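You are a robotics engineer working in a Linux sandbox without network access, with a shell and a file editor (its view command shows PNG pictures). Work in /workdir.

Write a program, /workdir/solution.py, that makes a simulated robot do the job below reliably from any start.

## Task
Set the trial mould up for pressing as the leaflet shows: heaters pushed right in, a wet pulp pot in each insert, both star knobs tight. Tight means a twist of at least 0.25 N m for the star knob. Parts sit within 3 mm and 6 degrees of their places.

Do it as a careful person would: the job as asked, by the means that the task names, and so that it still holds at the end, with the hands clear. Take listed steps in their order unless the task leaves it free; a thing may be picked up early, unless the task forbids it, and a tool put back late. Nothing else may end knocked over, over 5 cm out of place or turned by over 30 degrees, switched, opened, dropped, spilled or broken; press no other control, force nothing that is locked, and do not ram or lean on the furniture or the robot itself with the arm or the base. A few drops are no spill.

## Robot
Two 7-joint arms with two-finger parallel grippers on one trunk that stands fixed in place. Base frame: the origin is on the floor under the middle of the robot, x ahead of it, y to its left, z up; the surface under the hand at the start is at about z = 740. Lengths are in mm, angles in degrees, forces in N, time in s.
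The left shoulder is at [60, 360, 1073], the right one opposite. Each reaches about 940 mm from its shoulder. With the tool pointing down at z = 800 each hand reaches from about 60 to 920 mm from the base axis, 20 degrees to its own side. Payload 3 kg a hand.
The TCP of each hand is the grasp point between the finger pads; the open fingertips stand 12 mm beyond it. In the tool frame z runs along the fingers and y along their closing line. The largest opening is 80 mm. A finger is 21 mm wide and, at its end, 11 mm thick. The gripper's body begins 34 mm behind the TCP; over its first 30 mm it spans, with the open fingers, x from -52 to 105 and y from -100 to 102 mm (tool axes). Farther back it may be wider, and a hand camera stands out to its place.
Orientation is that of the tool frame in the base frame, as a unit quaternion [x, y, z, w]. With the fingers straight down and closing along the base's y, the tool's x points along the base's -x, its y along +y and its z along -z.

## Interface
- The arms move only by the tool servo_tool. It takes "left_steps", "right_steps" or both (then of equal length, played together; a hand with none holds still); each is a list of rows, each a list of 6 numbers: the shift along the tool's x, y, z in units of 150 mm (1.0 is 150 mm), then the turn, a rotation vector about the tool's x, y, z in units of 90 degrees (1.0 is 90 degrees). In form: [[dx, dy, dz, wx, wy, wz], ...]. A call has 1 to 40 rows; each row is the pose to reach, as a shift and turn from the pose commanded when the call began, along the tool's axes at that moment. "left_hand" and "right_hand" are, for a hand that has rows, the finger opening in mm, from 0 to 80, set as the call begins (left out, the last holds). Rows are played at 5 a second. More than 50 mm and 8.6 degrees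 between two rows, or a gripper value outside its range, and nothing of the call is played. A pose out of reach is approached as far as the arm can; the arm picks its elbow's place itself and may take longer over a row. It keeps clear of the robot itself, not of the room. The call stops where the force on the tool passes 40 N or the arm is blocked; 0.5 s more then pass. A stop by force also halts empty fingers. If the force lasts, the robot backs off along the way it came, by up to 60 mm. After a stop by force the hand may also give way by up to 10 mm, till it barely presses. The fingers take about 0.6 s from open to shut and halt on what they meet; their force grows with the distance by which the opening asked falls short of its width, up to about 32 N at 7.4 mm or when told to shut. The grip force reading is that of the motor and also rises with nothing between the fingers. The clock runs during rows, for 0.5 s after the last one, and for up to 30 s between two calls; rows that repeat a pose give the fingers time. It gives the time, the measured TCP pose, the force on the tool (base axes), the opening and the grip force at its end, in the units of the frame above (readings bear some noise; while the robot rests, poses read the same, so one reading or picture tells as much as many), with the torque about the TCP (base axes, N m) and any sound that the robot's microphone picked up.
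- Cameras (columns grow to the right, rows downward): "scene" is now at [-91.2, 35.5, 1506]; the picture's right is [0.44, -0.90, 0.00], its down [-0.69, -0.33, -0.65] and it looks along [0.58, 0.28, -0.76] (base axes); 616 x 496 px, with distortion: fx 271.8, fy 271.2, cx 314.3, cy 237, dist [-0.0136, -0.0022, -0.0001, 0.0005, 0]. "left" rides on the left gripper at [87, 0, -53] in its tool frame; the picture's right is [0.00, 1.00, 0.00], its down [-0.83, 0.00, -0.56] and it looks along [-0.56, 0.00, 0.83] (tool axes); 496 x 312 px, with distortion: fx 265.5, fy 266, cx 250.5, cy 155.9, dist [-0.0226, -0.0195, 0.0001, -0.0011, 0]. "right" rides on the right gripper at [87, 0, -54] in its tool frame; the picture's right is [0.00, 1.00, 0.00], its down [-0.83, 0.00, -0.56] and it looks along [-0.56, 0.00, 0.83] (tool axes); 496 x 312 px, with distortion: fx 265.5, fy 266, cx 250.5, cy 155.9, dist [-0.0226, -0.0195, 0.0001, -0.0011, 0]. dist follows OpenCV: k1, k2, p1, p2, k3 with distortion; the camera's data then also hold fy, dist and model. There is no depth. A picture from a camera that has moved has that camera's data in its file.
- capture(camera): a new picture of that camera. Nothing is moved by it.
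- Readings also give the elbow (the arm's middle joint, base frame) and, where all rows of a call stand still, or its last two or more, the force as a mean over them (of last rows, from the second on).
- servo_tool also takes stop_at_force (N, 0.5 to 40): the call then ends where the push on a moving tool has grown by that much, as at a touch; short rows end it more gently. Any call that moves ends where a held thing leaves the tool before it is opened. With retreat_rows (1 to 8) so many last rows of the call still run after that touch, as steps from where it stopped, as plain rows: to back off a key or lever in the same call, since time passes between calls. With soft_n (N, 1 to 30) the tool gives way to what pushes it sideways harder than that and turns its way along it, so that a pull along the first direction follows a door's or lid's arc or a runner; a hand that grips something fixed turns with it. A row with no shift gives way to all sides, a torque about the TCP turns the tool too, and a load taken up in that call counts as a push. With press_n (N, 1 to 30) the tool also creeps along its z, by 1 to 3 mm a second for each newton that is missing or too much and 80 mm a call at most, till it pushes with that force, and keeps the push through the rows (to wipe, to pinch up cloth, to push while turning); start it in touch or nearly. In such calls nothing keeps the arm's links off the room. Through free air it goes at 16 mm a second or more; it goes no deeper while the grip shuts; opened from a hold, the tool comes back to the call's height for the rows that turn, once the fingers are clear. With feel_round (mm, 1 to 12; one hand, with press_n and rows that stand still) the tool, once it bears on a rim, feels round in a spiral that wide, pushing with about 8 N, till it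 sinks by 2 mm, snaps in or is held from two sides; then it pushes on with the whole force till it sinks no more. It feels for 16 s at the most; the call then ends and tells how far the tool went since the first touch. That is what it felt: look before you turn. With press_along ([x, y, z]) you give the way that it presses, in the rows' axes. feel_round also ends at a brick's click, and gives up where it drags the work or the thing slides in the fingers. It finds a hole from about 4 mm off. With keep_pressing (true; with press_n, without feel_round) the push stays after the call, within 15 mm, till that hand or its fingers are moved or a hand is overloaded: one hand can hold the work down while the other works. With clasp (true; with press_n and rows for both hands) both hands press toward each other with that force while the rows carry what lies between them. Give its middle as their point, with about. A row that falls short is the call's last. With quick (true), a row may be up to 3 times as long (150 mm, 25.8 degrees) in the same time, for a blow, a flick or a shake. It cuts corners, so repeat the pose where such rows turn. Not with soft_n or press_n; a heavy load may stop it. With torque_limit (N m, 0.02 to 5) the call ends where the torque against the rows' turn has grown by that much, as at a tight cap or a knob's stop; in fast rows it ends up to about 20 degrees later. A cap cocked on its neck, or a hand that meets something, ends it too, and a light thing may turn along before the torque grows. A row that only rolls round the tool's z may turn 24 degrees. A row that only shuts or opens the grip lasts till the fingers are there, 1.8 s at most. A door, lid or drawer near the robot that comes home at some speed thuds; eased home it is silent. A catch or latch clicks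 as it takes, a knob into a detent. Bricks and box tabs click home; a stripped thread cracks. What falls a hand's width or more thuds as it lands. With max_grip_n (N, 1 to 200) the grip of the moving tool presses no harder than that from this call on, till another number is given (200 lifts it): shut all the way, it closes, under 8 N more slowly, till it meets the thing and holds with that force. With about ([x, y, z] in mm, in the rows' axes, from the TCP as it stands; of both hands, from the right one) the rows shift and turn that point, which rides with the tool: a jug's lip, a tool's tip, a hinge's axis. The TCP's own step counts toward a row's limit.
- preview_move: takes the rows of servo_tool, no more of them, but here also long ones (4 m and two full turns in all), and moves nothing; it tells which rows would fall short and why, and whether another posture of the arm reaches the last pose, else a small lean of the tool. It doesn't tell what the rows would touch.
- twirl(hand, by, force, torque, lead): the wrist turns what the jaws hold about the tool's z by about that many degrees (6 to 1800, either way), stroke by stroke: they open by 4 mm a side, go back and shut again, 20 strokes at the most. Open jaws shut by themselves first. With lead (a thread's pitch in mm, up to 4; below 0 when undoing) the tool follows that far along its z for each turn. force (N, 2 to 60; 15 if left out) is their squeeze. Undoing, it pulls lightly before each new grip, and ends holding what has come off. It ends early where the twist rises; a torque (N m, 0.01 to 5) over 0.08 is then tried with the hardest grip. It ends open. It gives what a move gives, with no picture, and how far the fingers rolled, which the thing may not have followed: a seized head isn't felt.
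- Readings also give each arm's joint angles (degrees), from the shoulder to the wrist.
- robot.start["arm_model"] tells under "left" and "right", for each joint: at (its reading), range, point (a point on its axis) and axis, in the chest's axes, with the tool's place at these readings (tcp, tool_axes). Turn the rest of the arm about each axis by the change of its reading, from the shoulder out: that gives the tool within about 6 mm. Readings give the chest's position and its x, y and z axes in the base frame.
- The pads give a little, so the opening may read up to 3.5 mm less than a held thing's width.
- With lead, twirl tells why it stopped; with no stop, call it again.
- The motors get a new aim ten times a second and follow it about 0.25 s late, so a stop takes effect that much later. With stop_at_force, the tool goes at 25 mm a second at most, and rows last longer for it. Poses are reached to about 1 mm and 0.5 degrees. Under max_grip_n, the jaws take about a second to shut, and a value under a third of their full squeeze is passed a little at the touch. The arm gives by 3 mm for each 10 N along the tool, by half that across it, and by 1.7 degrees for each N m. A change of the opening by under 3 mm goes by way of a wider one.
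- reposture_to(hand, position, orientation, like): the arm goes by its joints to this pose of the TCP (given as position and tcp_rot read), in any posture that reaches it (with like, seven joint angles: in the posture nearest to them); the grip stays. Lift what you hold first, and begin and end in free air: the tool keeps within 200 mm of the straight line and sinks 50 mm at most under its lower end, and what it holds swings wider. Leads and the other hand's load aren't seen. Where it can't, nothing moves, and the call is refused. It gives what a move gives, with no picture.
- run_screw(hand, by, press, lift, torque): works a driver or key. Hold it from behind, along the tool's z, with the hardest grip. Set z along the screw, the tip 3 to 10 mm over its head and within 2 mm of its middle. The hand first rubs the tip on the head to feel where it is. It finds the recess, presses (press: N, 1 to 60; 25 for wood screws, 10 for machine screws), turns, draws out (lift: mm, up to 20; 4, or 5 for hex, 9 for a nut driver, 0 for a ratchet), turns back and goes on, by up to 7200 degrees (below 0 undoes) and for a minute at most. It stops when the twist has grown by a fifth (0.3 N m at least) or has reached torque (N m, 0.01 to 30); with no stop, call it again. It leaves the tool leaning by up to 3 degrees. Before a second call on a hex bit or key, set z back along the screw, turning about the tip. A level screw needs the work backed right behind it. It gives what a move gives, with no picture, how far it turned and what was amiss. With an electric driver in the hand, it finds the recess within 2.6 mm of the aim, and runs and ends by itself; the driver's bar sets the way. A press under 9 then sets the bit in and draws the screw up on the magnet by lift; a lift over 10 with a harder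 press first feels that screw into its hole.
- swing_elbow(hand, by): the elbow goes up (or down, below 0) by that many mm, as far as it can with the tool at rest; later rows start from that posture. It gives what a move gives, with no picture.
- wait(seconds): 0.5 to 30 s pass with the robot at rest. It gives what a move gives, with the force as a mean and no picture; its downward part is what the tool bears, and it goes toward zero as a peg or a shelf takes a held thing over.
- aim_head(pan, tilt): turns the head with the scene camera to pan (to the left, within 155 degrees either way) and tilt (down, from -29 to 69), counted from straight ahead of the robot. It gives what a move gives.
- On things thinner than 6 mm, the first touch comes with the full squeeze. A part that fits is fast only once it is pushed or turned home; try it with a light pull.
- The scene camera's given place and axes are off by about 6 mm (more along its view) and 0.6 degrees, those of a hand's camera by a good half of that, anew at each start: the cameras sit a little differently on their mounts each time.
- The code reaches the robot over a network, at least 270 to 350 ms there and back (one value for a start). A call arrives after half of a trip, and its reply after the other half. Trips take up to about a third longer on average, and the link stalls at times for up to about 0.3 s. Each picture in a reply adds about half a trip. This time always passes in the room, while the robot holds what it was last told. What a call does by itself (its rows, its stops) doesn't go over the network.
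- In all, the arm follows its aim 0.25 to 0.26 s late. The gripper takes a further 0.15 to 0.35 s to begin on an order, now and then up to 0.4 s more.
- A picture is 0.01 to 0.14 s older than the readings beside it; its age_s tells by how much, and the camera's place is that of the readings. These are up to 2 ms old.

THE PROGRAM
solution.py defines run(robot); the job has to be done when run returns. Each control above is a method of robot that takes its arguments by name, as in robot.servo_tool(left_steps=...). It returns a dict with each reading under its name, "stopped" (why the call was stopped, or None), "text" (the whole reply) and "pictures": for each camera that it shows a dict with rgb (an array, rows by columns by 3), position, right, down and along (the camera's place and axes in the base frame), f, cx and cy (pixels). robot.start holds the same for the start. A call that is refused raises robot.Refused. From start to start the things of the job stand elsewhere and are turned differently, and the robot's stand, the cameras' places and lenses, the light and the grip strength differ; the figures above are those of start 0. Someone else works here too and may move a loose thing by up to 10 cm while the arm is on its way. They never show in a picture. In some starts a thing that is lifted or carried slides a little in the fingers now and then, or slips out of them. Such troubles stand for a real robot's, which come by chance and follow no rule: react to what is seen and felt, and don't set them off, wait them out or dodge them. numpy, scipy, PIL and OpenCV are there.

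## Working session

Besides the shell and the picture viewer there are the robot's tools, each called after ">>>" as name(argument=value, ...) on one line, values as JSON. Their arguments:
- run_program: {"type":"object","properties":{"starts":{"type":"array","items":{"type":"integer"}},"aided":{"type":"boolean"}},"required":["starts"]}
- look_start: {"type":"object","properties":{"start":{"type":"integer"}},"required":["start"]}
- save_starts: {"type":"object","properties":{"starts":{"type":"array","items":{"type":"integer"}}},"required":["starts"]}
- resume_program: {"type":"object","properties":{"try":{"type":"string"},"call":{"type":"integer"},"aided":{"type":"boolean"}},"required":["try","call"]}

Start 0 reads:
clock: 0.0
left_position: [416.4, 368.0, 1070.6]
left_tcp_rot: [0.0, 1.0, 0.0, 0.0]
left_contact_force: [-0.8, -0.1, -0.4]
left_wrist_torque: [0.02, 0.02, 0.01]
left_gripper_width: 79.8
left_gripper_force: 0.1
left_joint angles: [0.9, -34.4, -2.0, 151.6, -1.3, 62.8, -0.2]
left_elbow: [-52.5, 362.1, 1379.3]
right_position: [635.0, -121.2, 1026.7]
right_tcp_rot: [0.0, 1.0, 0.0, 0.0]
right_contact_force: [0.3, 0.3, 0.8]
right_wrist_torque: [-0.01, -0.01, 0.0]
right_gripper_width: 80.0
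right_gripper_force: 0.1
right_joint angles: [18.4, 14.8, 4.5, 105.7, -1.3, 59.6, 23.4]
right_elbow: [210.6, -301.7, 1356.4]
chest position: [0.5, 0.3, 1073.4]
chest axes: [[1.0, 0.0004, 0.0], [-0.0004, 1.0, 0.0], [0.0, 0.0, 1.0]]
head pan, tilt: [26.0, 49.7]
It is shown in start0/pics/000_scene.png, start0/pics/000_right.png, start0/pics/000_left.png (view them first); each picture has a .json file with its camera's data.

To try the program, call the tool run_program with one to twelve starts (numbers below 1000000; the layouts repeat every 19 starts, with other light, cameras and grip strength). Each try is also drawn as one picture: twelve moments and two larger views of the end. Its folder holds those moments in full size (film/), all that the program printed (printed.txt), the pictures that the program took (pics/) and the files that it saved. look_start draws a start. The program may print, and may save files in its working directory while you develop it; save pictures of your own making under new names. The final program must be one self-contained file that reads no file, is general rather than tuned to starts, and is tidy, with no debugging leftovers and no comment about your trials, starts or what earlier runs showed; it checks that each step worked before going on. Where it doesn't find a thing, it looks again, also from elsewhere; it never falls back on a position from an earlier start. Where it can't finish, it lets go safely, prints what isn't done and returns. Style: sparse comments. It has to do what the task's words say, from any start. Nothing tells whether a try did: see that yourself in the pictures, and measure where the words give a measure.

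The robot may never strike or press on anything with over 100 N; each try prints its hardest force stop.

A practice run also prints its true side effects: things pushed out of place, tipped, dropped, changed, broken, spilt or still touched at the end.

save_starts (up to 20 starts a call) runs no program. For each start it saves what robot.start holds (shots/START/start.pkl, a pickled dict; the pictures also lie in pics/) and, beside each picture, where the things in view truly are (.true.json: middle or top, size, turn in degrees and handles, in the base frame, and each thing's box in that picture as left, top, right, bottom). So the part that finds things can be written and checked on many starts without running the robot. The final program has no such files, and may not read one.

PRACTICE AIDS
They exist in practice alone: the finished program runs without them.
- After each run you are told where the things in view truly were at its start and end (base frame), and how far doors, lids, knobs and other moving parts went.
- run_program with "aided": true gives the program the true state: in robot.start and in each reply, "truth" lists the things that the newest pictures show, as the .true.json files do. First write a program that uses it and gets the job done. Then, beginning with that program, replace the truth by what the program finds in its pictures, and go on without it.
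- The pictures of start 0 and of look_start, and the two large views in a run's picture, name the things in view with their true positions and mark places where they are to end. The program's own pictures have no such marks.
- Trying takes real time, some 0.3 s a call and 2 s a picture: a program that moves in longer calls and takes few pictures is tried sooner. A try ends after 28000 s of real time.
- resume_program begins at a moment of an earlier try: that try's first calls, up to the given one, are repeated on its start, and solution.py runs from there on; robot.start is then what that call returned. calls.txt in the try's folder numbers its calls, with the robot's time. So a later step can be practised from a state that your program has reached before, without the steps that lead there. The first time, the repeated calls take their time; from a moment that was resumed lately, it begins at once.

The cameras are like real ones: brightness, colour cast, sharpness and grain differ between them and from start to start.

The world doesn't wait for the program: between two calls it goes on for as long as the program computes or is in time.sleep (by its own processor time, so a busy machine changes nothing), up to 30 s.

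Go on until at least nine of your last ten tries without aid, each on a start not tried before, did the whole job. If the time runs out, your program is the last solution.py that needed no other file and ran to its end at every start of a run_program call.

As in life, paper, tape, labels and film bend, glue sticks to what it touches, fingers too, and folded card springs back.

```bash
cd /workdir; ls -laR . | head -50; cat start0/pics/*.json; nproc; free -g; python3 -c "import cv2, scipy, numpy; print(cv2.__version__, scipy.__version__, numpy.__version__)"
```

```text
.:
total 16
drwxr-xr-x  4 agent agent 4096 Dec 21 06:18 .
drwxr-xr-x 22 root  root  4096 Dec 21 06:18 ..
drwxr-xr-x  2 agent agent 4096 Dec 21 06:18 pics
drwxr-xr-x  3 agent agent 4096 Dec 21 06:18 start0

./pics:
total 8
drwxr-xr-x 2 agent agent 4096 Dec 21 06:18 .
drwxr-xr-x 4 agent agent 4096 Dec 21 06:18 ..

./start0:
total 12
drwxr-xr-x 3 agent agent 4096 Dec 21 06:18 .
drwxr-xr-x 4 agent agent 4096 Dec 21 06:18 ..
drwxr-xr-x 2 agent agent 4096 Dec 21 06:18 pics

./start0/pics:
total 844
drwxr-xr-x 2 agent agent   4096 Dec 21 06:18 .
drwxr-xr-x 3 agent agent   4096 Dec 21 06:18 ..
-rw-r--r-- 1 agent agent    269 Jan  1  1970 000_left.json
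-rw-r--r-- 1 agent agent 235361 Jan  1  1970 000_left.png
-rw-r--r-- 1 agent agent    274 Jan  1  1970 000_right.json
-rw-r--r-- 1 agent agent 179965 Jan  1  1970 000_right.png
-rw-r--r-- 1 agent agent    275 Jan  1  1970 000_scene.json
-rw-r--r-- 1 agent agent 423638 Jan  1  1970 000_scene.png
{"position": [330.9, 368.4, 1125.4], "right": [-0.002, 1.0, 0.0], "down": [0.8264, 0.0017, 0.5631], "along": [0.5631, 0.0012, -0.8264], "f": 265.5, "cx": 250.5, "cy": 155.9, "fy": 266.0, "dist": [-0.0226, -0.0195, 0.0001, -0.0011, 0], "model": "radial", "age_s": 0.025}{"position": [547.6, -119.9, 1080.9], "right": [-0.0016, 1.0, -0.0006], "down": [0.8271, 0.0017, 0.5621], "along": [0.5621, 0.0004, -0.8271], "f": 265.5, "cx": 250.5, "cy": 155.9, "fy": 266.0, "dist": [-0.0226, -0.0195, 0.0001, -0.0011, 0], "model": "radial", "age_s": 0.03}{"position": [-91.2, 35.5, 1506.0], "right": [0.4387, -0.8986, 0.0], "down": [-0.6853, -0.3346, -0.6469], "along": [0.5813, 0.2838, -0.7626], "f": 271.8, "cx": 314.3, "cy": 237.0, "fy": 271.2, "dist": [-0.0136, -0.0022, -0.0001, 0.0005, 0], "model": "radial", "age_s": 0.038}2
               total        used        free      shared  buff/cache   available
Mem:               3           0           3           0           0           3
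Swap:              0           0           0
4.12.0 1.16.1 2.3.5
```

View /workdir/start0/pics/000_scene.png

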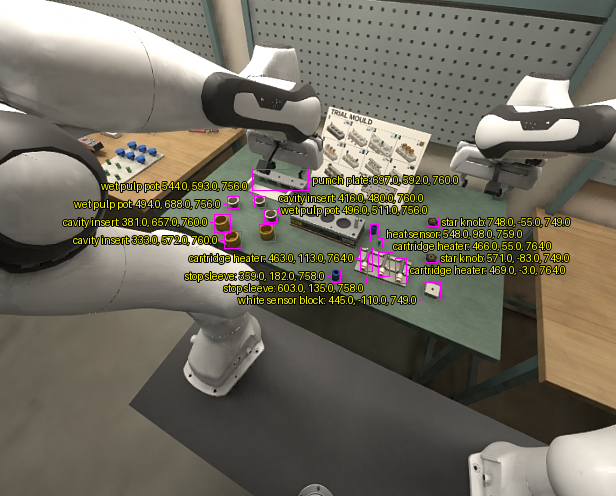

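View /workdir/start0/pics/000_right.png

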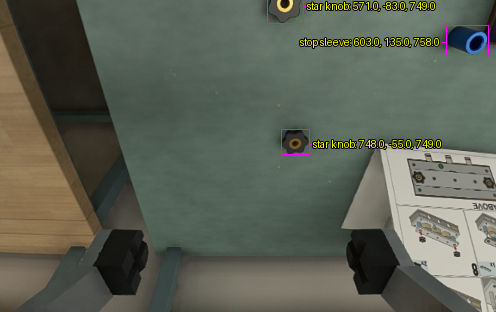

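View /workdir/start0/pics/000_left.png

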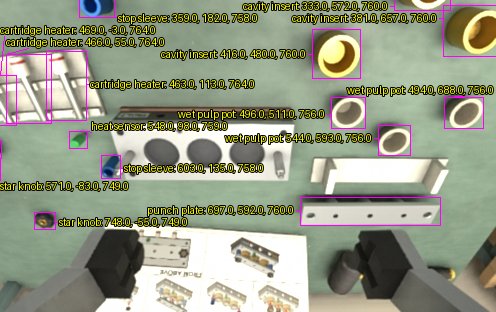

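>>> save_starts(starts=[0,1,2,3,4,5,6,7,8,9,10,11,12,13,14,15,16,17,18])

```text
shots/0: start.pkl, pics/000_scene.true.json, pics/000_right.true.json, pics/000_left.true.json
shots/1: start.pkl, pics/000_scene.true.json, pics/000_right.true.json, pics/000_left.true.json
shots/2: start.pkl, pics/000_scene.true.json, pics/000_right.true.json, pics/000_left.true.json
shots/3: start.pkl, pics/000_scene.true.json, pics/000_right.true.json, pics/000_left.true.json
shots/4: start.pkl, pics/000_scene.true.json, pics/000_right.true.json, pics/000_left.true.json
shots/5: start.pkl, pics/000_scene.true.json, pics/000_right.true.json, pics/000_left.true.json
shots/6: start.pkl, pics/000_scene.true.json, pics/000_right.true.json, pics/000_left.true.json
shots/7: start.pkl, pics/000_scene.true.json, pics/000_right.true.json, pics/000_left.true.json
shots/8: start.pkl, pics/000_scene.true.json, pics/000_right.true.json, pics/000_left.true.json
shots/9: start.pkl, pics/000_scene.true.json, pics/000_right.true.json, pics/000_left.true.json
shots/10: start.pkl, pics/000_scene.true.json, pics/000_right.true.json, pics/000_left.true.json
shots/11: start.pkl, pics/000_scene.true.json, pics/000_right.true.json, pics/000_left.true.json
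shots/12: start.pkl, pics/000_scene.true.json, pics/000_right.true.json, pics/000_left.true.json
shots/13: start.pkl, pics/000_scene.true.json, pics/000_right.true.json, pics/000_left.true.json
shots/14: start.pkl, pics/000_scene.true.json, pics/000_right.true.json, pics/000_left.true.json
shots/15: start.pkl, pics/000_scene.true.json, pics/000_right.true.json, pics/000_left.true.json
shots/16: start.pkl, pics/000_scene.true.json, pics/000_right.true.json, pics/000_left.true.json
shots/17: start.pkl, pics/000_scene.true.json, pics/000_right.true.json, pics/000_left.true.json
shots/18: start.pkl, pics/000_scene.true.json, pics/000_right.true.json, pics/000_left.true.json
```

>>> look_start(start=1)

```text
clock: 0.0
left_position: [637.7, 255.1, 1017.2]
left_tcp_rot: [0.0, 1.0, 0.0, 0.0]
left_contact_force: [-0.5, 0.4, 0.6]
left_wrist_torque: [0.01, -0.02, -0.02]
left_gripper_width: 80.0
left_gripper_force: 0.1
left_joint angles: [7.0, 9.7, 3.4, 114.3, -0.7, 56.1, 10.8]
left_elbow: [192.0, 335.4, 1370.1]
right_position: [592.0, -240.6, 1060.6]
right_tcp_rot: [0.0, 1.0, 0.0, 0.0]
right_contact_force: [-1.0, 0.5, -0.4]
right_wrist_torque: [0.0, -0.01, 0.02]
right_gripper_width: 80.0
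right_gripper_force: 0.0
right_joint angles: [8.1, 0.0, 4.6, 120.2, 0.0, 59.8, 12.6]
right_elbow: [142.1, -343.9, 1387.8]
chest position: [-0.4, -1.1, 1073.6]
chest axes: [[1.0, 0.0004, 0.0], [-0.0004, 1.0, 0.0], [0.0, 0.0, 1.0]]
head pan, tilt: [12.8, 48.8]
pictures: runs/002_start1/pics/000_scene.png, runs/002_start1/pics/000_right.png, runs/002_start1/pics/000_left.png
```

```bash
cd /workdir; ls -R shots/0; python3 - <<'E'
import pickle, json, numpy as np
d=pickle.load(open('shots/0/start.pkl','rb'))
for k,v in d.items():
    if k=='pictures':
        for c,p in v.items(): print(c,{a:(b if a!='rgb' else b.shape) for a,b in p.items()})
    else: print(k,':',v)
E
cat shots/0/pics/000_scene.true.json
```

```text
shots/0:
pics
start.pkl

shots/0/pics:
000_left.json
000_left.png
000_left.true.json
000_right.json
000_right.png
000_right.true.json
000_scene.json
000_scene.png
000_scene.true.json
stopped : None
text : clock: 0.0
left_position: [416.4, 368.0, 1070.6]
left_tcp_rot: [0.0, 1.0, 0.0, 0.0]
left_contact_force: [-0.8, -0.1, -0.4]
left_wrist_torque: [0.02, 0.02, 0.01]
left_gripper_width: 79.8
left_gripper_force: 0.1
left_joint angles: [0.9, -34.4, -2.0, 151.6, -1.3, 62.8, -0.2]
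left_elbow: [-52.5, 362.1, 1379.3]
right_position: [635.0, -121.2, 1026.7]
right_tcp_rot: [0.0, 1.0, 0.0, 0.0]
right_contact_force: [0.3, 0.3, 0.8]
right_wrist_torque: [-0.01, -0.01, 0.0]
right_gripper_width: 80.0
right_gripper_force: 0.1
right_joint angles: [18.4, 14.8, 4.5, 105.7, -1.3, 59.6, 23.4]
right_elbow: [210.6, -301.7, 1356.4]
chest position: [0.5, 0.3, 1073.4]
chest axes: [[1.0, 0.0004, 0.0], [-0.0004, 1.0, 0.0], [0.0, 0.0, 1.0]]
head pan, tilt: [26.0, 49.7]
clock : 0.0
left_position : [416.4, 368.0, 1070.6]
left_tcp_rot : [0.0, 1.0, 0.0, 0.0]
left_contact_force : [-0.8, -0.1, -0.4]
left_wrist_torque : [0.02, 0.02, 0.01]
left_gripper_width : 79.8
left_gripper_force : 0.1
left_joint angles : [0.9, -34.4, -2.0, 151.6, -1.3, 62.8, -0.2]
left_elbow : [-52.5, 362.1, 1379.3]
right_position : [635.0, -121.2, 1026.7]
right_tcp_rot : [0.0, 1.0, 0.0, 0.0]
right_contact_force : [0.3, 0.3, 0.8]
right_wrist_torque : [-0.01, -0.01, 0.0]
right_gripper_width : 80.0
right_gripper_force : 0.1
right_joint angles : [18.4, 14.8, 4.5, 105.7, -1.3, 59.6, 23.4]
right_elbow : [210.6, -301.7, 1356.4]
chest position : [0.5, 0.3, 1073.4]
chest axes : [[1.0, 0.0004, 0.0], [-0.0004, 1.0, 0.0], [0.0, 0.0, 1.0]]
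head pan, tilt : [26.0, 49.7]
scene {'position': array([ -91.2,   35.5, 1506. ]), 'right': array([ 0.4387, -0.8986,  0.    ]), 'down': array([-0.6853, -0.3346, -0.6469]), 'along': array([ 0.5813,  0.2838, -0.7626]), 'f': 271.8, 'cx': 314.3, 'cy': 237.0, 'fy': 271.2, 'dist': array([-0.0136, -0.0022, -0.0001,  0.0005,  0.    ]), 'model': 'radial', 'age_s': 0.038, 'rgb': (496, 616, 3)}
right {'position': array([ 547.6, -119.9, 1080.9]), 'right': array([-1.6e-03,  1.0e+00, -6.0e-04]), 'down': array([0.8271, 0.0017, 0.5621]), 'along': array([ 5.621e-01,  4.000e-04, -8.271e-01]), 'f': 265.5, 'cx': 250.5, 'cy': 155.9, 'fy': 266.0, 'dist': array([-0.0226, -0.0195,  0.0001, -0.0011,  0.    ]), 'model': 'radial', 'age_s': 0.03, 'rgb': (312, 496, 3)}
left {'position': array([ 330.9,  368.4, 1125.4]), 'right': array([-0.002,  1.   ,  0.   ]), 'down': array([0.8264, 0.0017, 0.5631]), 'along': array([ 0.5631,  0.0012, -0.8264]), 'f': 265.5, 'cx': 250.5, 'cy': 155.9, 'fy': 266.0, 'dist': array([-0.0226, -0.0195,  0.0001, -0.0011,  0.    ]), 'model': 'radial', 'age_s': 0.025, 'rgb': (312, 496, 3)}
{"time_s": 0.0, "things": [{"name": "cartridge heater", "centre": [463.0, 113.0, 764.0], "size": [18.0, 18.0, 96.0], "yaw": -87.0, "tilt": 90, "foot_top_z": [754.0, 774.0], "box": [360, 247, 372, 271]}, {"name": "cavity insert", "centre": [333.0, 572.0, 760.0], "size": [52.0, 52.0, 40.0], "yaw": 122.0, "tilt": 0, "foot_top_z": [740.0, 780.0], "box": [224, 231, 241, 248]}, {"name": "wet pulp pot", "centre": [496.0, 511.0, 756.0], "size": [48.0, 48.0, 32.0], "yaw": 90.0, "tilt": 0, "foot_top_z": [740.0, 772.0], "box": [264, 209, 277, 222]}, {"name": "cartridge heater", "centre": [466.0, 55.0, 764.0], "size": [18.0, 18.0, 96.0], "yaw": -87.0, "tilt": 90, "foot_top_z": [754.0, 774.0], "box": [378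, 252, 389, 276]}, {"name": "cavity insert", "centre": [416.0, 480.0, 760.0], "size": [52.0, 52.0, 40.0], "yaw": -67.0, "tilt": 0, "foot_top_z": [740.0, 780.0], "box": [259, 224, 275, 241]}, {"name": "wet pulp pot", "centre": [544.0, 593.0, 756.0], "size": [48.0, 48.0, 32.0], "yaw": -65.0, "tilt": 0, "foot_top_z": [740.0, 772.0], "box": [254, 196, 265, 207]}, {"name": "cartridge heater", "centre": [469.0, -3.0, 764.0], "size": [18.0, 18.0, 96.0], "yaw": -87.0, "tilt": 90, "foot_top_z": [754.0, 774.0], "box": [395, 258, 406, 283]}, {"name": "cavity insert", "centre": [381.0, 657.0, 760.0], "size": [52.0, 52.0, 40.0], "yaw": -101.0, "tilt": 0, "foot_top_z": [740.0, 780.0], "box": [214, 214, 230, 232]}, {"name": "wet pulp pot", "centre": [494.0, 688.0, 756.0], "size": [48.0, 48.0, 32.0], "yaw": -79.0, "tilt": 0, "foot_top_z": [740.0, 772.0], "box": [227, 196, 239, 208]}, {"name": "heat sensor", "centre": [548.0, 98.0, 759.0], "size": [15.0, 15.0, 38.0], "yaw": 91.0, "tilt": 0, "foot_top_z": [740.0, 778.0], "box": [377, 238, 382, 247]}, {"name": "punch plate", "centre": [697.0, 592.0, 760.0], "size": [252.0, 48.0, 39.0], "yaw": -90.0, "tilt": 0, "foot_top_z": [740.0, 779.0], "box": [252, 169, 308, 190]}, {"name": "stop sleeve", "centre": [603.0, 135.0, 758.0], "size": [25.0, 25.0, 36.0], "yaw": -39.0, "tilt": 0, "foot_top_z": [740.0, 776.0], "box": [370, 224, 378, 235]}, {"name": "stop sleeve", "centre": [359.0, 182.0, 758.0], "size": [25.0, 25.0, 36.0], "yaw": -174.0, "tilt": 0, "foot_top_z": [740.0, 776.0], "box": [331, 269, 340, 282]}, {"name": "star knob", "centre": [748.0, -55.0, 749.0], "size": [37.0, 37.0, 17.0], "yaw": 158.0, "tilt": 0, "foot_top_z": [740.0, 757.0], "box": [427, 217, 438, 226]}, {"name": "star knob", "centre": [571.0, -83.0, 749.0], "size": [37.0, 37.0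, 17.0], "yaw": 114.0, "tilt": 0, "foot_top_z": [740.0, 757.0], "box": [425, 253, 437, 262]}, {"name": "white sensor block", "centre": [445.0, -110.0, 749.0], "size": [40.0, 40.0, 18.0], "yaw": -90.0, "tilt": 0, "foot_top_z": [740.0, 758.0], "box": [423, 282, 440, 299]}]}
```

View /workdir/runs/002_start1/pics/000_scene.png

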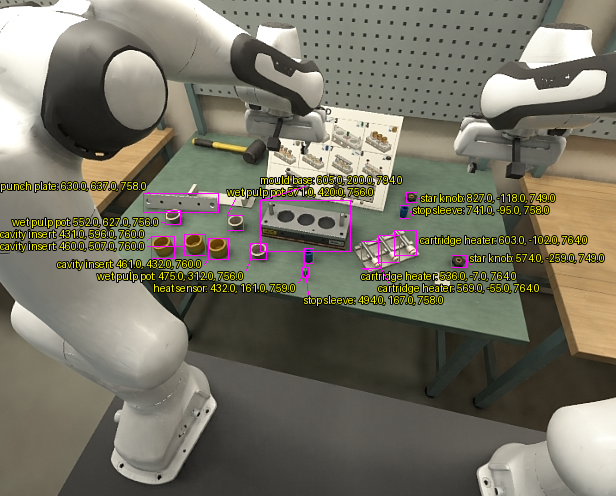

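```bash
cd /workdir; mkdir -p tmp; python3 - <<'E'
import pickle, json, numpy as np, cv2
ims=[]
for s in range(19):
    d=pickle.load(open(f'shots/{s}/start.pkl','rb'))
    im=d['pictures']['scene']['rgb'][60:380,60:560].copy()
    cv2.putText(im,str(s),(5,20),0,0.7,(255,255,0),2)
    ims.append(im)
    th={}
    print('---',s,d['left_position'],d['right_position'],d['head pan, tilt'], d['chest position'])
    allt=[]
    for c in ['scene','left','right']:
        for t in json.load(open(f'shots/{s}/pics/000_{c}.true.json'))['things']:
            k=(t['name'],tuple(t['centre']))
            th[k]=t
    for k in sorted(th):
        t=th[k]
        if s<3 or t['name'] in ('mould base','punch plate','white sensor block') or t['name'] not in ('cartridge heater','cavity insert','wet pulp pot','heat sensor','stop sleeve','star knob'):
            print({a:b for a,b in t.items() if a!='box'})
ims.append(np.zeros_like(ims[0]))
for i in range(0,20,6):
    g=ims[i:i+6]
    while len(g)<6: g.append(np.zeros_like(ims[0]))
    cv2.imwrite(f'tmp/ov{i//6}.png',np.vstack([np.hstack(g[:3]),np.hstack(g[3:])])[:,:,::-1])
d=pickle.load(open(f'shots/0/start.pkl','rb'))
print(d.keys()); print(d.get('arm_model'))
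E
```

```text
--- 0 [416.4, 368.0, 1070.6] [635.0, -121.2, 1026.7] [26.0, 49.7] [0.5, 0.3, 1073.4]
{'name': 'cartridge heater', 'centre': [463.0, 113.0, 764.0], 'size': [18.0, 18.0, 96.0], 'yaw': -87.0, 'tilt': 90, 'foot_top_z': [754.0, 774.0]}
{'name': 'cartridge heater', 'centre': [466.0, 55.0, 764.0], 'size': [18.0, 18.0, 96.0], 'yaw': -87.0, 'tilt': 90, 'foot_top_z': [754.0, 774.0]}
{'name': 'cartridge heater', 'centre': [469.0, -3.0, 764.0], 'size': [18.0, 18.0, 96.0], 'yaw': -87.0, 'tilt': 90, 'foot_top_z': [754.0, 774.0]}
{'name': 'cavity insert', 'centre': [333.0, 572.0, 760.0], 'size': [52.0, 52.0, 40.0], 'yaw': 122.0, 'tilt': 0, 'foot_top_z': [740.0, 780.0]}
{'name': 'cavity insert', 'centre': [381.0, 657.0, 760.0], 'size': [52.0, 52.0, 40.0], 'yaw': -101.0, 'tilt': 0, 'foot_top_z': [740.0, 780.0]}
{'name': 'cavity insert', 'centre': [416.0, 480.0, 760.0], 'size': [52.0, 52.0, 40.0], 'yaw': -67.0, 'tilt': 0, 'foot_top_z': [740.0, 780.0]}
{'name': 'heat sensor', 'centre': [548.0, 98.0, 759.0], 'size': [15.0, 15.0, 38.0], 'yaw': 91.0, 'tilt': 0, 'foot_top_z': [740.0, 778.0]}
{'name': 'punch plate', 'centre': [697.0, 592.0, 760.0], 'size': [252.0, 48.0, 39.0], 'yaw': -90.0, 'tilt': 0, 'foot_top_z': [740.0, 779.0]}
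{'name': 'star knob', 'centre': [571.0, -83.0, 749.0], 'size': [37.0, 37.0, 17.0], 'yaw': 114.0, 'tilt': 0, 'foot_top_z': [740.0, 757.0]}
{'name': 'star knob', 'centre': [748.0, -55.0, 749.0], 'size': [37.0, 37.0, 17.0], 'yaw': 158.0, 'tilt': 0, 'foot_top_z': [740.0, 757.0]}
{'name': 'stop sleeve', 'centre': [359.0, 182.0, 758.0], 'size': [25.0, 25.0, 36.0], 'yaw': -174.0, 'tilt': 0, 'foot_top_z': [740.0, 776.0]}
{'name': 'stop sleeve', 'centre': [603.0, 135.0, 758.0], 'size': [25.0, 25.0, 36.0], 'yaw': -39.0, 'tilt': 0, 'foot_top_z': [740.0, 776.0]}
{'name': 'wet pulp pot', 'centre': [494.0, 688.0, 756.0], 'size': [48.0, 48.0, 32.0], 'yaw': -79.0, 'tilt': 0, 'foot_top_z': [740.0, 772.0]}
{'name': 'wet pulp pot', 'centre': [496.0, 511.0, 756.0], 'size': [48.0, 48.0, 32.0], 'yaw': 90.0, 'tilt': 0, 'foot_top_z': [740.0, 772.0]}
{'name': 'wet pulp pot', 'centre': [544.0, 593.0, 756.0], 'size': [48.0, 48.0, 32.0], 'yaw': -65.0, 'tilt': 0, 'foot_top_z': [740.0, 772.0]}
{'name': 'white sensor block', 'centre': [445.0, -110.0, 749.0], 'size': [40.0, 40.0, 18.0], 'yaw': -90.0, 'tilt': 0, 'foot_top_z': [740.0, 758.0]}
--- 1 [637.7, 255.1, 1017.2] [592.0, -240.6, 1060.6] [12.8, 48.8] [-0.4, -1.1, 1073.6]
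{'name': 'cartridge heater', 'centre': [536.0, -7.0, 764.0], 'size': [18.0, 18.0, 96.0], 'yaw': -55.0, 'tilt': 90, 'foot_top_z': [754.0, 774.0]}
{'name': 'cartridge heater', 'centre': [569.0, -55.0, 764.0], 'size': [18.0, 18.0, 96.0], 'yaw': -55.0, 'tilt': 90, 'foot_top_z': [754.0, 774.0]}
{'name': 'cartridge heater', 'centre': [603.0, -102.0, 764.0], 'size': [18.0, 18.0, 96.0], 'yaw': -55.0, 'tilt': 90, 'foot_top_z': [754.0, 774.0]}
{'name': 'cavity insert', 'centre': [431.0, 596.0, 760.0], 'size': [52.0, 52.0, 40.0], 'yaw': -33.0, 'tilt': 0, 'foot_top_z': [740.0, 780.0]}
{'name': 'cavity insert', 'centre': [460.0, 507.0, 760.0], 'size': [52.0, 52.0, 40.0], 'yaw': -90.0, 'tilt': 0, 'foot_top_z': [740.0, 780.0]}
{'name': 'cavity insert', 'centre': [461.0, 432.0, 760.0], 'size': [52.0, 52.0, 40.0], 'yaw': -23.0, 'tilt': 0, 'foot_top_z': [740.0, 780.0]}
{'name': 'heat sensor', 'centre': [432.0, 161.0, 759.0], 'size': [15.0, 15.0, 38.0], 'yaw': 98.0, 'tilt': 0, 'foot_top_z': [740.0, 778.0]}
{'name': 'mould base', 'centre': [605.0, 200.0, 794.0], 'size': [264.0, 108.0, 107.0], 'yaw': -90.0, 'tilt': 0, 'foot_top_z': [740.0, 847.0]}
{'name': 'punch plate', 'centre': [630.0, 637.0, 758.0], 'size': [252.0, 48.0, 39.0], 'yaw': -82.0, 'tilt': 65, 'foot_top_z': [728.0, 788.0]}
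{'name': 'star knob', 'centre': [574.0, -259.0, 749.0], 'size': [37.0, 37.0, 17.0], 'yaw': -144.0, 'tilt': 0, 'foot_top_z': [740.0, 757.0]}
{'name': 'star knob', 'centre': [827.0, -118.0, 749.0], 'size': [37.0, 37.0, 17.0], 'yaw': -69.0, 'tilt': 0, 'foot_top_z': [740.0, 757.0]}
{'name': 'stop sleeve', 'centre': [494.0, 167.0, 758.0], 'size': [25.0, 25.0, 36.0], 'yaw': 18.0, 'tilt': 0, 'foot_top_z': [740.0, 776.0]}
{'name': 'stop sleeve', 'centre': [741.0, -95.0, 758.0], 'size': [25.0, 25.0, 36.0], 'yaw': 96.0, 'tilt': 0, 'foot_top_z': [740.0, 776.0]}
{'name': 'wet pulp pot', 'centre': [475.0, 312.0, 756.0], 'size': [48.0, 48.0, 32.0], 'yaw': -50.0, 'tilt': 0, 'foot_top_z': [740.0, 772.0]}
{'name': 'wet pulp pot', 'centre': [552.0, 627.0, 756.0], 'size': [48.0, 48.0, 32.0], 'yaw': -67.0, 'tilt': 0, 'foot_top_z': [740.0, 772.0]}
{'name': 'wet pulp pot', 'centre': [571.0, 420.0, 756.0], 'size': [48.0, 48.0, 32.0], 'yaw': -58.0, 'tilt': 0, 'foot_top_z': [740.0, 772.0]}
--- 2 [639.7, 156.8, 1078.3] [477.1, -258.2, 1007.1] [11.8, 50.2] [-1.1, 0.2, 1073.6]
{'name': 'cartridge heater', 'centre': [470.0, -193.0, 764.0], 'size': [18.0, 18.0, 96.0], 'yaw': -96.0, 'tilt': 90, 'foot_top_z': [754.0, 774.0]}
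{'name': 'cartridge heater', 'centre': [476.0, -135.0, 764.0], 'size': [18.0, 18.0, 96.0], 'yaw': -96.0, 'tilt': 90, 'foot_top_z': [754.0, 774.0]}
{'name': 'cartridge heater', 'centre': [482.0, -78.0, 764.0], 'size': [18.0, 18.0, 96.0], 'yaw': -96.0, 'tilt': 90, 'foot_top_z': [754.0, 774.0]}
{'name': 'cavity insert', 'centre': [443.0, 507.0, 760.0], 'size': [52.0, 52.0, 40.0], 'yaw': 170.0, 'tilt': 0, 'foot_top_z': [740.0, 780.0]}
{'name': 'cavity insert', 'centre': [480.0, 597.0, 760.0], 'size': [52.0, 52.0, 40.0], 'yaw': 169.0, 'tilt': 0, 'foot_top_z': [740.0, 780.0]}
{'name': 'cavity insert', 'centre': [491.0, 305.0, 760.0], 'size': [52.0, 52.0, 40.0], 'yaw': 119.0, 'tilt': 0, 'foot_top_z': [740.0, 780.0]}
{'name': 'heat sensor', 'centre': [733.0, -219.0, 759.0], 'size': [15.0, 15.0, 38.0], 'yaw': 54.0, 'tilt': 0, 'foot_top_z': [740.0, 778.0]}
{'name': 'punch plate', 'centre': [746.0, 460.0, 763.0], 'size': [252.0, 48.0, 39.0], 'yaw': 86.0, 'tilt': 2, 'foot_top_z': [738.0, 788.0]}
{'name': 'star knob', 'centre': [635.0, -363.0, 749.0], 'size': [37.0, 37.0, 17.0], 'yaw': -147.0, 'tilt': 0, 'foot_top_z': [740.0, 757.0]}
{'name': 'star knob', 'centre': [766.0, -272.0, 749.0], 'size': [37.0, 37.0, 17.0], 'yaw': -149.0, 'tilt': 0, 'foot_top_z': [740.0, 757.0]}
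{'name': 'stop sleeve', 'centre': [459.0, -318.0, 758.0], 'size': [25.0, 25.0, 36.0], 'yaw': 75.0, 'tilt': 0, 'foot_top_z': [740.0, 776.0]}
{'name': 'stop sleeve', 'centre': [648.0, -73.0, 758.0], 'size': [25.0, 25.0, 36.0], 'yaw': 118.0, 'tilt': 0, 'foot_top_z': [740.0, 776.0]}
{'name': 'wet pulp pot', 'centre': [465.0, 191.0, 756.0], 'size': [48.0, 48.0, 32.0], 'yaw': 164.0, 'tilt': 0, 'foot_top_z': [740.0, 772.0]}
{'name': 'wet pulp pot', 'centre': [569.0, 461.0, 756.0], 'size': [48.0, 48.0, 32.0], 'yaw': -20.0, 'tilt': 0, 'foot_top_z': [740.0, 772.0]}
{'name': 'wet pulp pot', 'centre': [601.0, 576.0, 756.0], 'size': [48.0, 48.0, 32.0], 'yaw': -80.0, 'tilt': 0, 'foot_top_z': [740.0, 772.0]}
{'name': 'white sensor block', 'centre': [495.0, -260.0, 749.0], 'size': [40.0, 40.0, 18.0], 'yaw': -90.0, 'tilt': 0, 'foot_top_z': [740.0, 758.0]}
--- 3 [525.0, 166.1, 1012.2] [450.3, -270.8, 1096.3] [10.8, 51.2] [0.2, 0.2, 1073.7]
{'name': 'mould base', 'centre': [605.0, 150.0, 794.0], 'size': [264.0, 108.0, 107.0], 'yaw': -90.0, 'tilt': 0, 'foot_top_z': [740.0, 847.0]}
{'name': 'punch plate', 'centre': [640.0, 647.0, 760.0], 'size': [252.0, 48.0, 39.0], 'yaw': -10.0, 'tilt': 0, 'foot_top_z': [740.0, 779.0]}
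--- 4 [406.0, 61.7, 1066.8] [501.9, -393.5, 1017.9] [9.1, 53.9] [1.6, 0.6, 1073.3]
{'name': 'punch plate', 'centre': [634.0, 348.0, 760.0], 'size': [252.0, 48.0, 39.0], 'yaw': 95.0, 'tilt': 0, 'foot_top_z': [740.0, 779.0]}
{'name': 'white sensor block', 'centre': [395.0, -310.0, 749.0], 'size': [40.0, 40.0, 18.0], 'yaw': -90.0, 'tilt': 0, 'foot_top_z': [740.0, 758.0]}
--- 5 [503.2, 358.0, 1020.4] [529.8, -92.9, 1039.2] [19.8, 51.3] [1.1, 0.7, 1073.3]
{'name': 'mould base', 'centre': [555.0, 250.0, 794.0], 'size': [264.0, 108.0, 107.0], 'yaw': -90.0, 'tilt': 0, 'foot_top_z': [740.0, 847.0]}
{'name': 'punch plate', 'centre': [707.0, 523.0, 759.0], 'size': [252.0, 48.0, 39.0], 'yaw': 80.0, 'tilt': 69, 'foot_top_z': [730.0, 788.0]}
--- 6 [597.1, 265.5, 1061.8] [531.0, -196.1, 1046.8] [17.1, 48.2] [-0.1, 0.5, 1073.6]
{'name': 'mould base', 'centre': [605.0, 350.0, 794.0], 'size': [264.0, 108.0, 107.0], 'yaw': -90.0, 'tilt': 0, 'foot_top_z': [740.0, 847.0]}
{'name': 'punch plate', 'centre': [721.0, 687.0, 767.0], 'size': [252.0, 48.0, 39.0], 'yaw': -86.0, 'tilt': 0, 'foot_top_z': [748.0, 787.0]}
--- 7 [519.0, 132.2, 1007.9] [619.7, -284.5, 1092.8] [18.3, 52.2] [0.1, 0.5, 1073.3]
{'name': 'mould base', 'centre': [505.0, 200.0, 794.0], 'size': [264.0, 108.0, 107.0], 'yaw': -90.0, 'tilt': 0, 'foot_top_z': [740.0, 847.0]}
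{'name': 'punch plate', 'centre': [648.0, 469.0, 760.0], 'size': [252.0, 48.0, 39.0], 'yaw': -90.0, 'tilt': 0, 'foot_top_z': [740.0, 779.0]}
--- 8 [666.5, 171.1, 1063.8] [513.7, -400.1, 1100.1] [10.1, 60.0] [-0.7, 0.8, 1072.2]
{'name': 'mould leaflet', 'centre': [790.0, 6.0, 873.0], 'size': [420.0, 193.0, 265.0], 'yaw': -86.0, 'tilt': 0, 'foot_top_z': [740.0, 1005.0]}
{'name': 'punch plate', 'centre': [615.0, 397.0, 763.0], 'size': [252.0, 48.0, 39.0], 'yaw': -70.0, 'tilt': 3, 'foot_top_z': [737.0, 788.0]}
--- 9 [593.8, 212.1, 1091.8] [622.2, -214.3, 1064.9] [12.5, 46.5] [-0.1, -0.1, 1073.1]
{'name': 'punch plate', 'centre': [759.0, 431.0, 763.0], 'size': [252.0, 48.0, 39.0], 'yaw': -177.0, 'tilt': 2, 'foot_top_z': [738.0, 787.0]}
{'name': 'white sensor block', 'centre': [545.0, -260.0, 749.0], 'size': [40.0, 40.0, 18.0], 'yaw': -90.0, 'tilt': 0, 'foot_top_z': [740.0, 758.0]}
--- 10 [459.8, 255.0, 1084.4] [546.9, -126.2, 1078.2] [18.6, 48.4] [0.5, -0.1, 1072.8]
{'name': 'punch plate', 'centre': [749.0, 576.0, 763.0], 'size': [252.0, 48.0, 39.0], 'yaw': -5.0, 'tilt': 2, 'foot_top_z': [738.0, 787.0]}
{'name': 'white sensor block', 'centre': [495.0, -160.0, 749.0], 'size': [40.0, 40.0, 18.0], 'yaw': -90.0, 'tilt': 0, 'foot_top_z': [740.0, 758.0]}
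--- 11 [566.3, 199.5, 1083.7] [449.6, -306.1, 1053.0] [8.9, 48.2] [1.1, -1.3, 1073.7]
{'name': 'punch plate', 'centre': [705.0, 376.0, 767.0], 'size': [252.0, 48.0, 39.0], 'yaw': -102.0, 'tilt': 0, 'foot_top_z': [748.0, 787.0]}
{'name': 'white sensor block', 'centre': [495.0, -310.0, 749.0], 'size': [40.0, 40.0, 18.0], 'yaw': -90.0, 'tilt': 0, 'foot_top_z': [740.0, 758.0]}
--- 12 [630.2, 271.6, 1066.7] [577.7, -254.6, 1101.9] [22.3, 39.1] [0.7, 0.9, 1073.1]
{'name': 'mould base', 'centre': [555.0, 250.0, 794.0], 'size': [264.0, 108.0, 107.0], 'yaw': -90.0, 'tilt': 0, 'foot_top_z': [740.0, 847.0]}
{'name': 'punch plate', 'centre': [687.0, 422.0, 760.0], 'size': [252.0, 48.0, 39.0], 'yaw': 79.0, 'tilt': 0, 'foot_top_z': [740.0, 779.0]}
--- 13 [521.8, 150.9, 1089.7] [486.8, -313.9, 1016.7] [12.6, 55.2] [-0.0, 0.5, 1072.6]
{'name': 'punch plate', 'centre': [647.0, 513.0, 760.0], 'size': [252.0, 48.0, 39.0], 'yaw': -76.0, 'tilt': 0, 'foot_top_z': [740.0, 779.0]}
{'name': 'white sensor block', 'centre': [395.0, -260.0, 749.0], 'size': [40.0, 40.0, 18.0], 'yaw': -90.0, 'tilt': 0, 'foot_top_z': [740.0, 758.0]}
--- 14 [559.3, 10.4, 1053.8] [517.7, -418.1, 1067.4] [8.8, 51.7] [0.4, 1.1, 1073.1]
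{'name': 'mould base', 'centre': [505.0, 100.0, 794.0], 'size': [264.0, 108.0, 107.0], 'yaw': -90.0, 'tilt': 0, 'foot_top_z': [740.0, 847.0]}
{'name': 'punch plate', 'centre': [626.0, 475.0, 763.0], 'size': [252.0, 48.0, 39.0], 'yaw': -123.0, 'tilt': 2, 'foot_top_z': [738.0, 787.0]}
--- 15 [587.4, 182.0, 1037.6] [471.4, -214.1, 1035.0] [16.2, 52.3] [-0.8, 0.3, 1073.8]
{'name': 'mould base', 'centre': [505.0, 150.0, 794.0], 'size': [264.0, 108.0, 107.0], 'yaw': -90.0, 'tilt': 0, 'foot_top_z': [740.0, 847.0]}
{'name': 'punch plate', 'centre': [642.0, 447.0, 758.0], 'size': [252.0, 48.0, 39.0], 'yaw': -105.0, 'tilt': 65, 'foot_top_z': [728.0, 788.0]}
--- 16 [483.7, 35.9, 1025.2] [485.7, -423.4, 1071.8] [9.1, 53.2] [0.5, -0.8, 1072.0]
{'name': 'mould base', 'centre': [505.0, 150.0, 794.0], 'size': [264.0, 108.0, 107.0], 'yaw': -90.0, 'tilt': 0, 'foot_top_z': [740.0, 847.0]}
{'name': 'punch plate', 'centre': [618.0, 127.0, 760.0], 'size': [252.0, 48.0, 39.0], 'yaw': -88.0, 'tilt': 0, 'foot_top_z': [740.0, 779.0]}
--- 17 [565.2, 165.7, 995.3] [455.9, -254.2, 1001.3] [14.0, 49.7] [0.5, 0.4, 1072.5]
{'name': 'mould base', 'centre': [555.0, 200.0, 794.0], 'size': [264.0, 108.0, 107.0], 'yaw': -90.0, 'tilt': 0, 'foot_top_z': [740.0, 847.0]}
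{'name': 'punch plate', 'centre': [653.0, 639.0, 766.0], 'size': [252.0, 48.0, 39.0], 'yaw': 93.0, 'tilt': 5, 'foot_top_z': [736.0, 796.0]}
--- 18 [573.5, 241.3, 1071.4] [549.9, -192.9, 1080.9] [20.8, 49.5] [0.4, 0.2, 1072.9]
{'name': 'mould base', 'centre': [555.0, 250.0, 794.0], 'size': [264.0, 108.0, 107.0], 'yaw': -90.0, 'tilt': 0, 'foot_top_z': [740.0, 847.0]}
{'name': 'punch plate', 'centre': [685.0, 612.0, 765.0], 'size': [252.0, 48.0, 39.0], 'yaw': 43.0, 'tilt': 5, 'foot_top_z': [744.0, 787.0]}
dict_keys(['stopped', 'text', 'clock', 'left_position', 'left_tcp_rot', 'left_contact_force', 'left_wrist_torque', 'left_gripper_width', 'left_gripper_force', 'left_joint angles', 'left_elbow', 'right_position', 'right_tcp_rot', 'right_contact_force', 'right_wrist_torque', 'right_gripper_width', 'right_gripper_force', 'right_joint angles', 'right_elbow', 'chest position', 'chest axes', 'head pan, tilt', 'pictures'])
None
```

View /workdir/tmp/ov0.png

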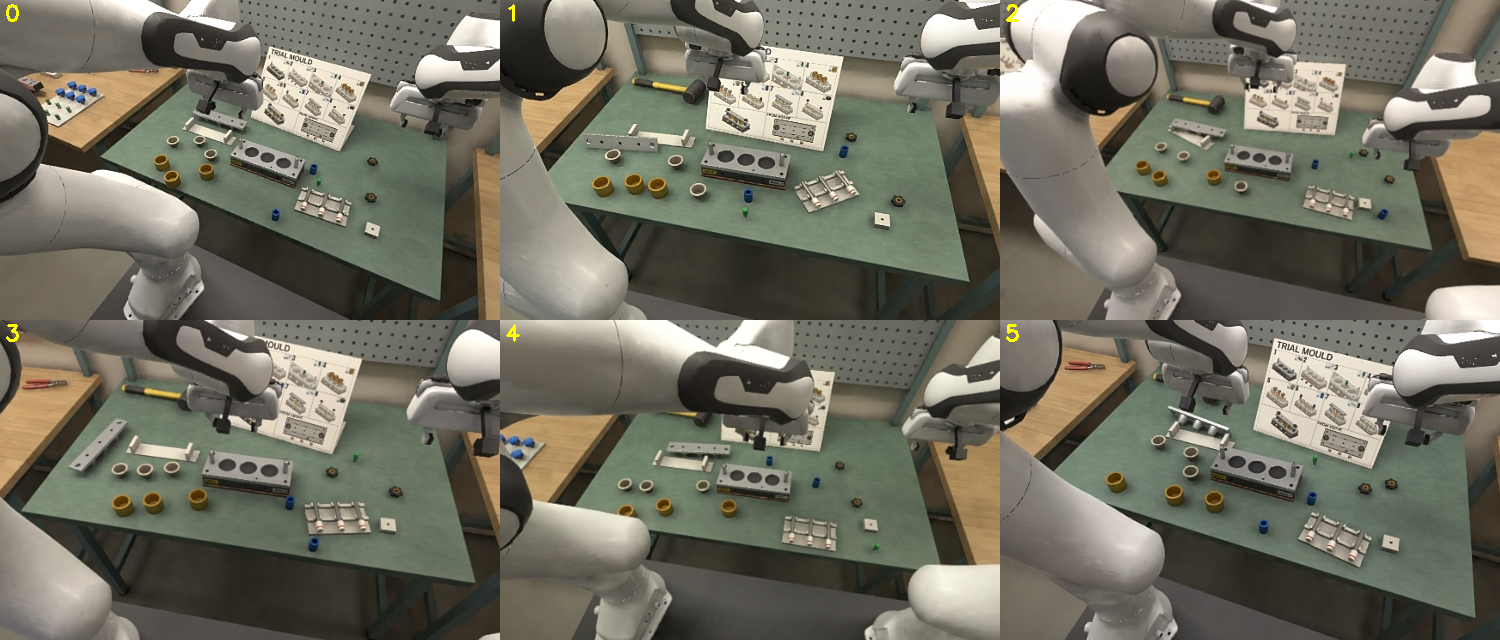

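View /workdir/tmp/ov1.png

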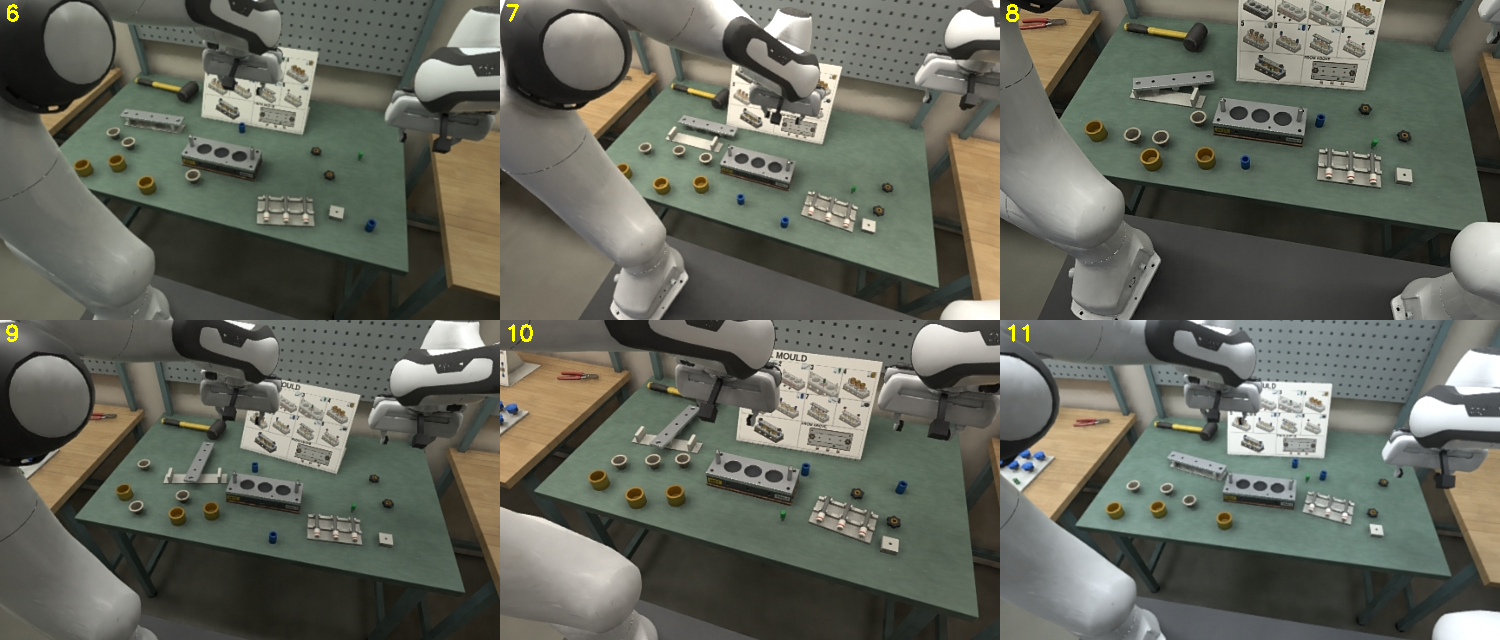

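View /workdir/tmp/ov2.png

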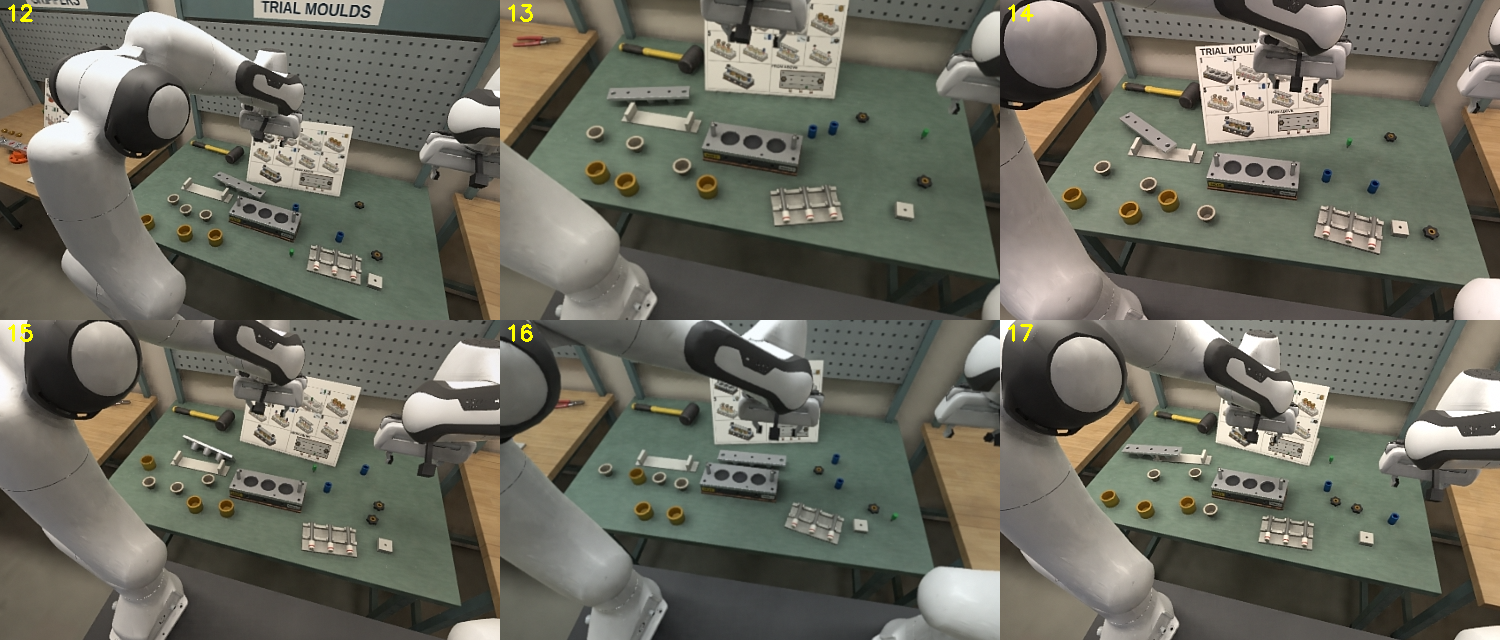

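```bash
cd /workdir; mkdir -p dev; cat > dev/lib0.py <<'E'
import numpy as np, cv2, pickle, json
from scipy.spatial.transform import Rotation as Rot
CAM_P=np.array([87.,0,-53.5]); 
def rz(d): return Rot.from_euler('z',d,degrees=True).as_matrix()
def ry(d): return Rot.from_euler('y',d,degrees=True).as_matrix()
def rx(d): return Rot.from_euler('x',d,degrees=True).as_matrix()
DOWN=np.diag([-1.,1,-1])
def ori(yaw=0,pitch=0): return rz(yaw)@ry(-pitch)@DOWN   # pitch>0: fingers lean forward
class Bot:
    def __init__(s,robot):
        s.r=robot; s.last=robot.start; s.n=0
    def pose(s,h):
        return np.array(s.last[h+'_position'],float),Rot.from_quat(s.last[h+'_tcp_rot']).as_matrix()
    def servo(s,**k):
        s.last=s.r.servo_tool(**k); return s.last
    def move(s,h,p,R=None,step=45,astep=8,grip=None,**k):
        p0,R0=s.pose(h)
        if R is None: R=R0
        d=R0.T@(np.array(p,float)-p0); w=Rot.from_matrix(R0.T@R).as_rotvec(degrees=True)
        n=int(max(1,np.ceil(np.linalg.norm(d)/step),np.ceil(np.linalg.norm(w)/astep)))
        rows=[list(np.r_[d*i/n/150,w*i/n/90]) for i in range(1,n+1)]
        if grip is not None: k[h+'_hand']=grip
        r=s.servo(**{h+'_steps':rows},**k)
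        print('move',h,np.round(p,1),'->',r[h+'_position'],r['stopped'],r[h+'_contact_force'],r[h+'_gripper_width'],r['clock'])
        return r
    def look(s,h,target,dist,yaw,pitch):
        R=ori(yaw,pitch); al=R@np.array([-0.563,0,0.826])
        p=np.array(target,float)-al*dist-R@CAM_P
        return p,R
    def snap(s,c,name):
        r=s.r.capture(camera=c); pic=r['pictures'][c]
        cv2.imwrite(name+'.png',pic['rgb'][:,:,::-1])
        pickle.dump(r,open(name+'.pkl','wb'))
        return r
E
cat > dev/ex1.py <<'E'
def run(robot):
    b=Bot(robot)
    print(robot.start.keys()); print(robot.start.get('arm_model')); print(robot.start.get('truth'))
    b.move('left',[450,450,1080],ori())
    r=b.move('right',[500,-100,1050],ori(0,25))
    print(r['text']); print(r.keys(), r['pictures'].keys())
    b.snap('right','lf_all')
    b.snap('scene','lf_scene')
    p,R=b.look('right',[790,6,873],290,0,15); b.move('right',p,R); b.snap('right','lf_mid')
    i=0
    for z,x in ((940,838),(870,788),(800,738)):
        for y in (150,50,-50,-150)[::1 if i%8==0 else -1]:
            p,R=b.look('right',[x-0.07*y,y+6,z],165,0,10); b.move('right',p,R); b.snap('right',f'lf_{z}_{y}'); i+=1
    b.move('right',[500,-100,1050],ori(0,0))
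E
cat dev/lib0.py dev/ex1.py > solution.py
```

```text
(no output)
```

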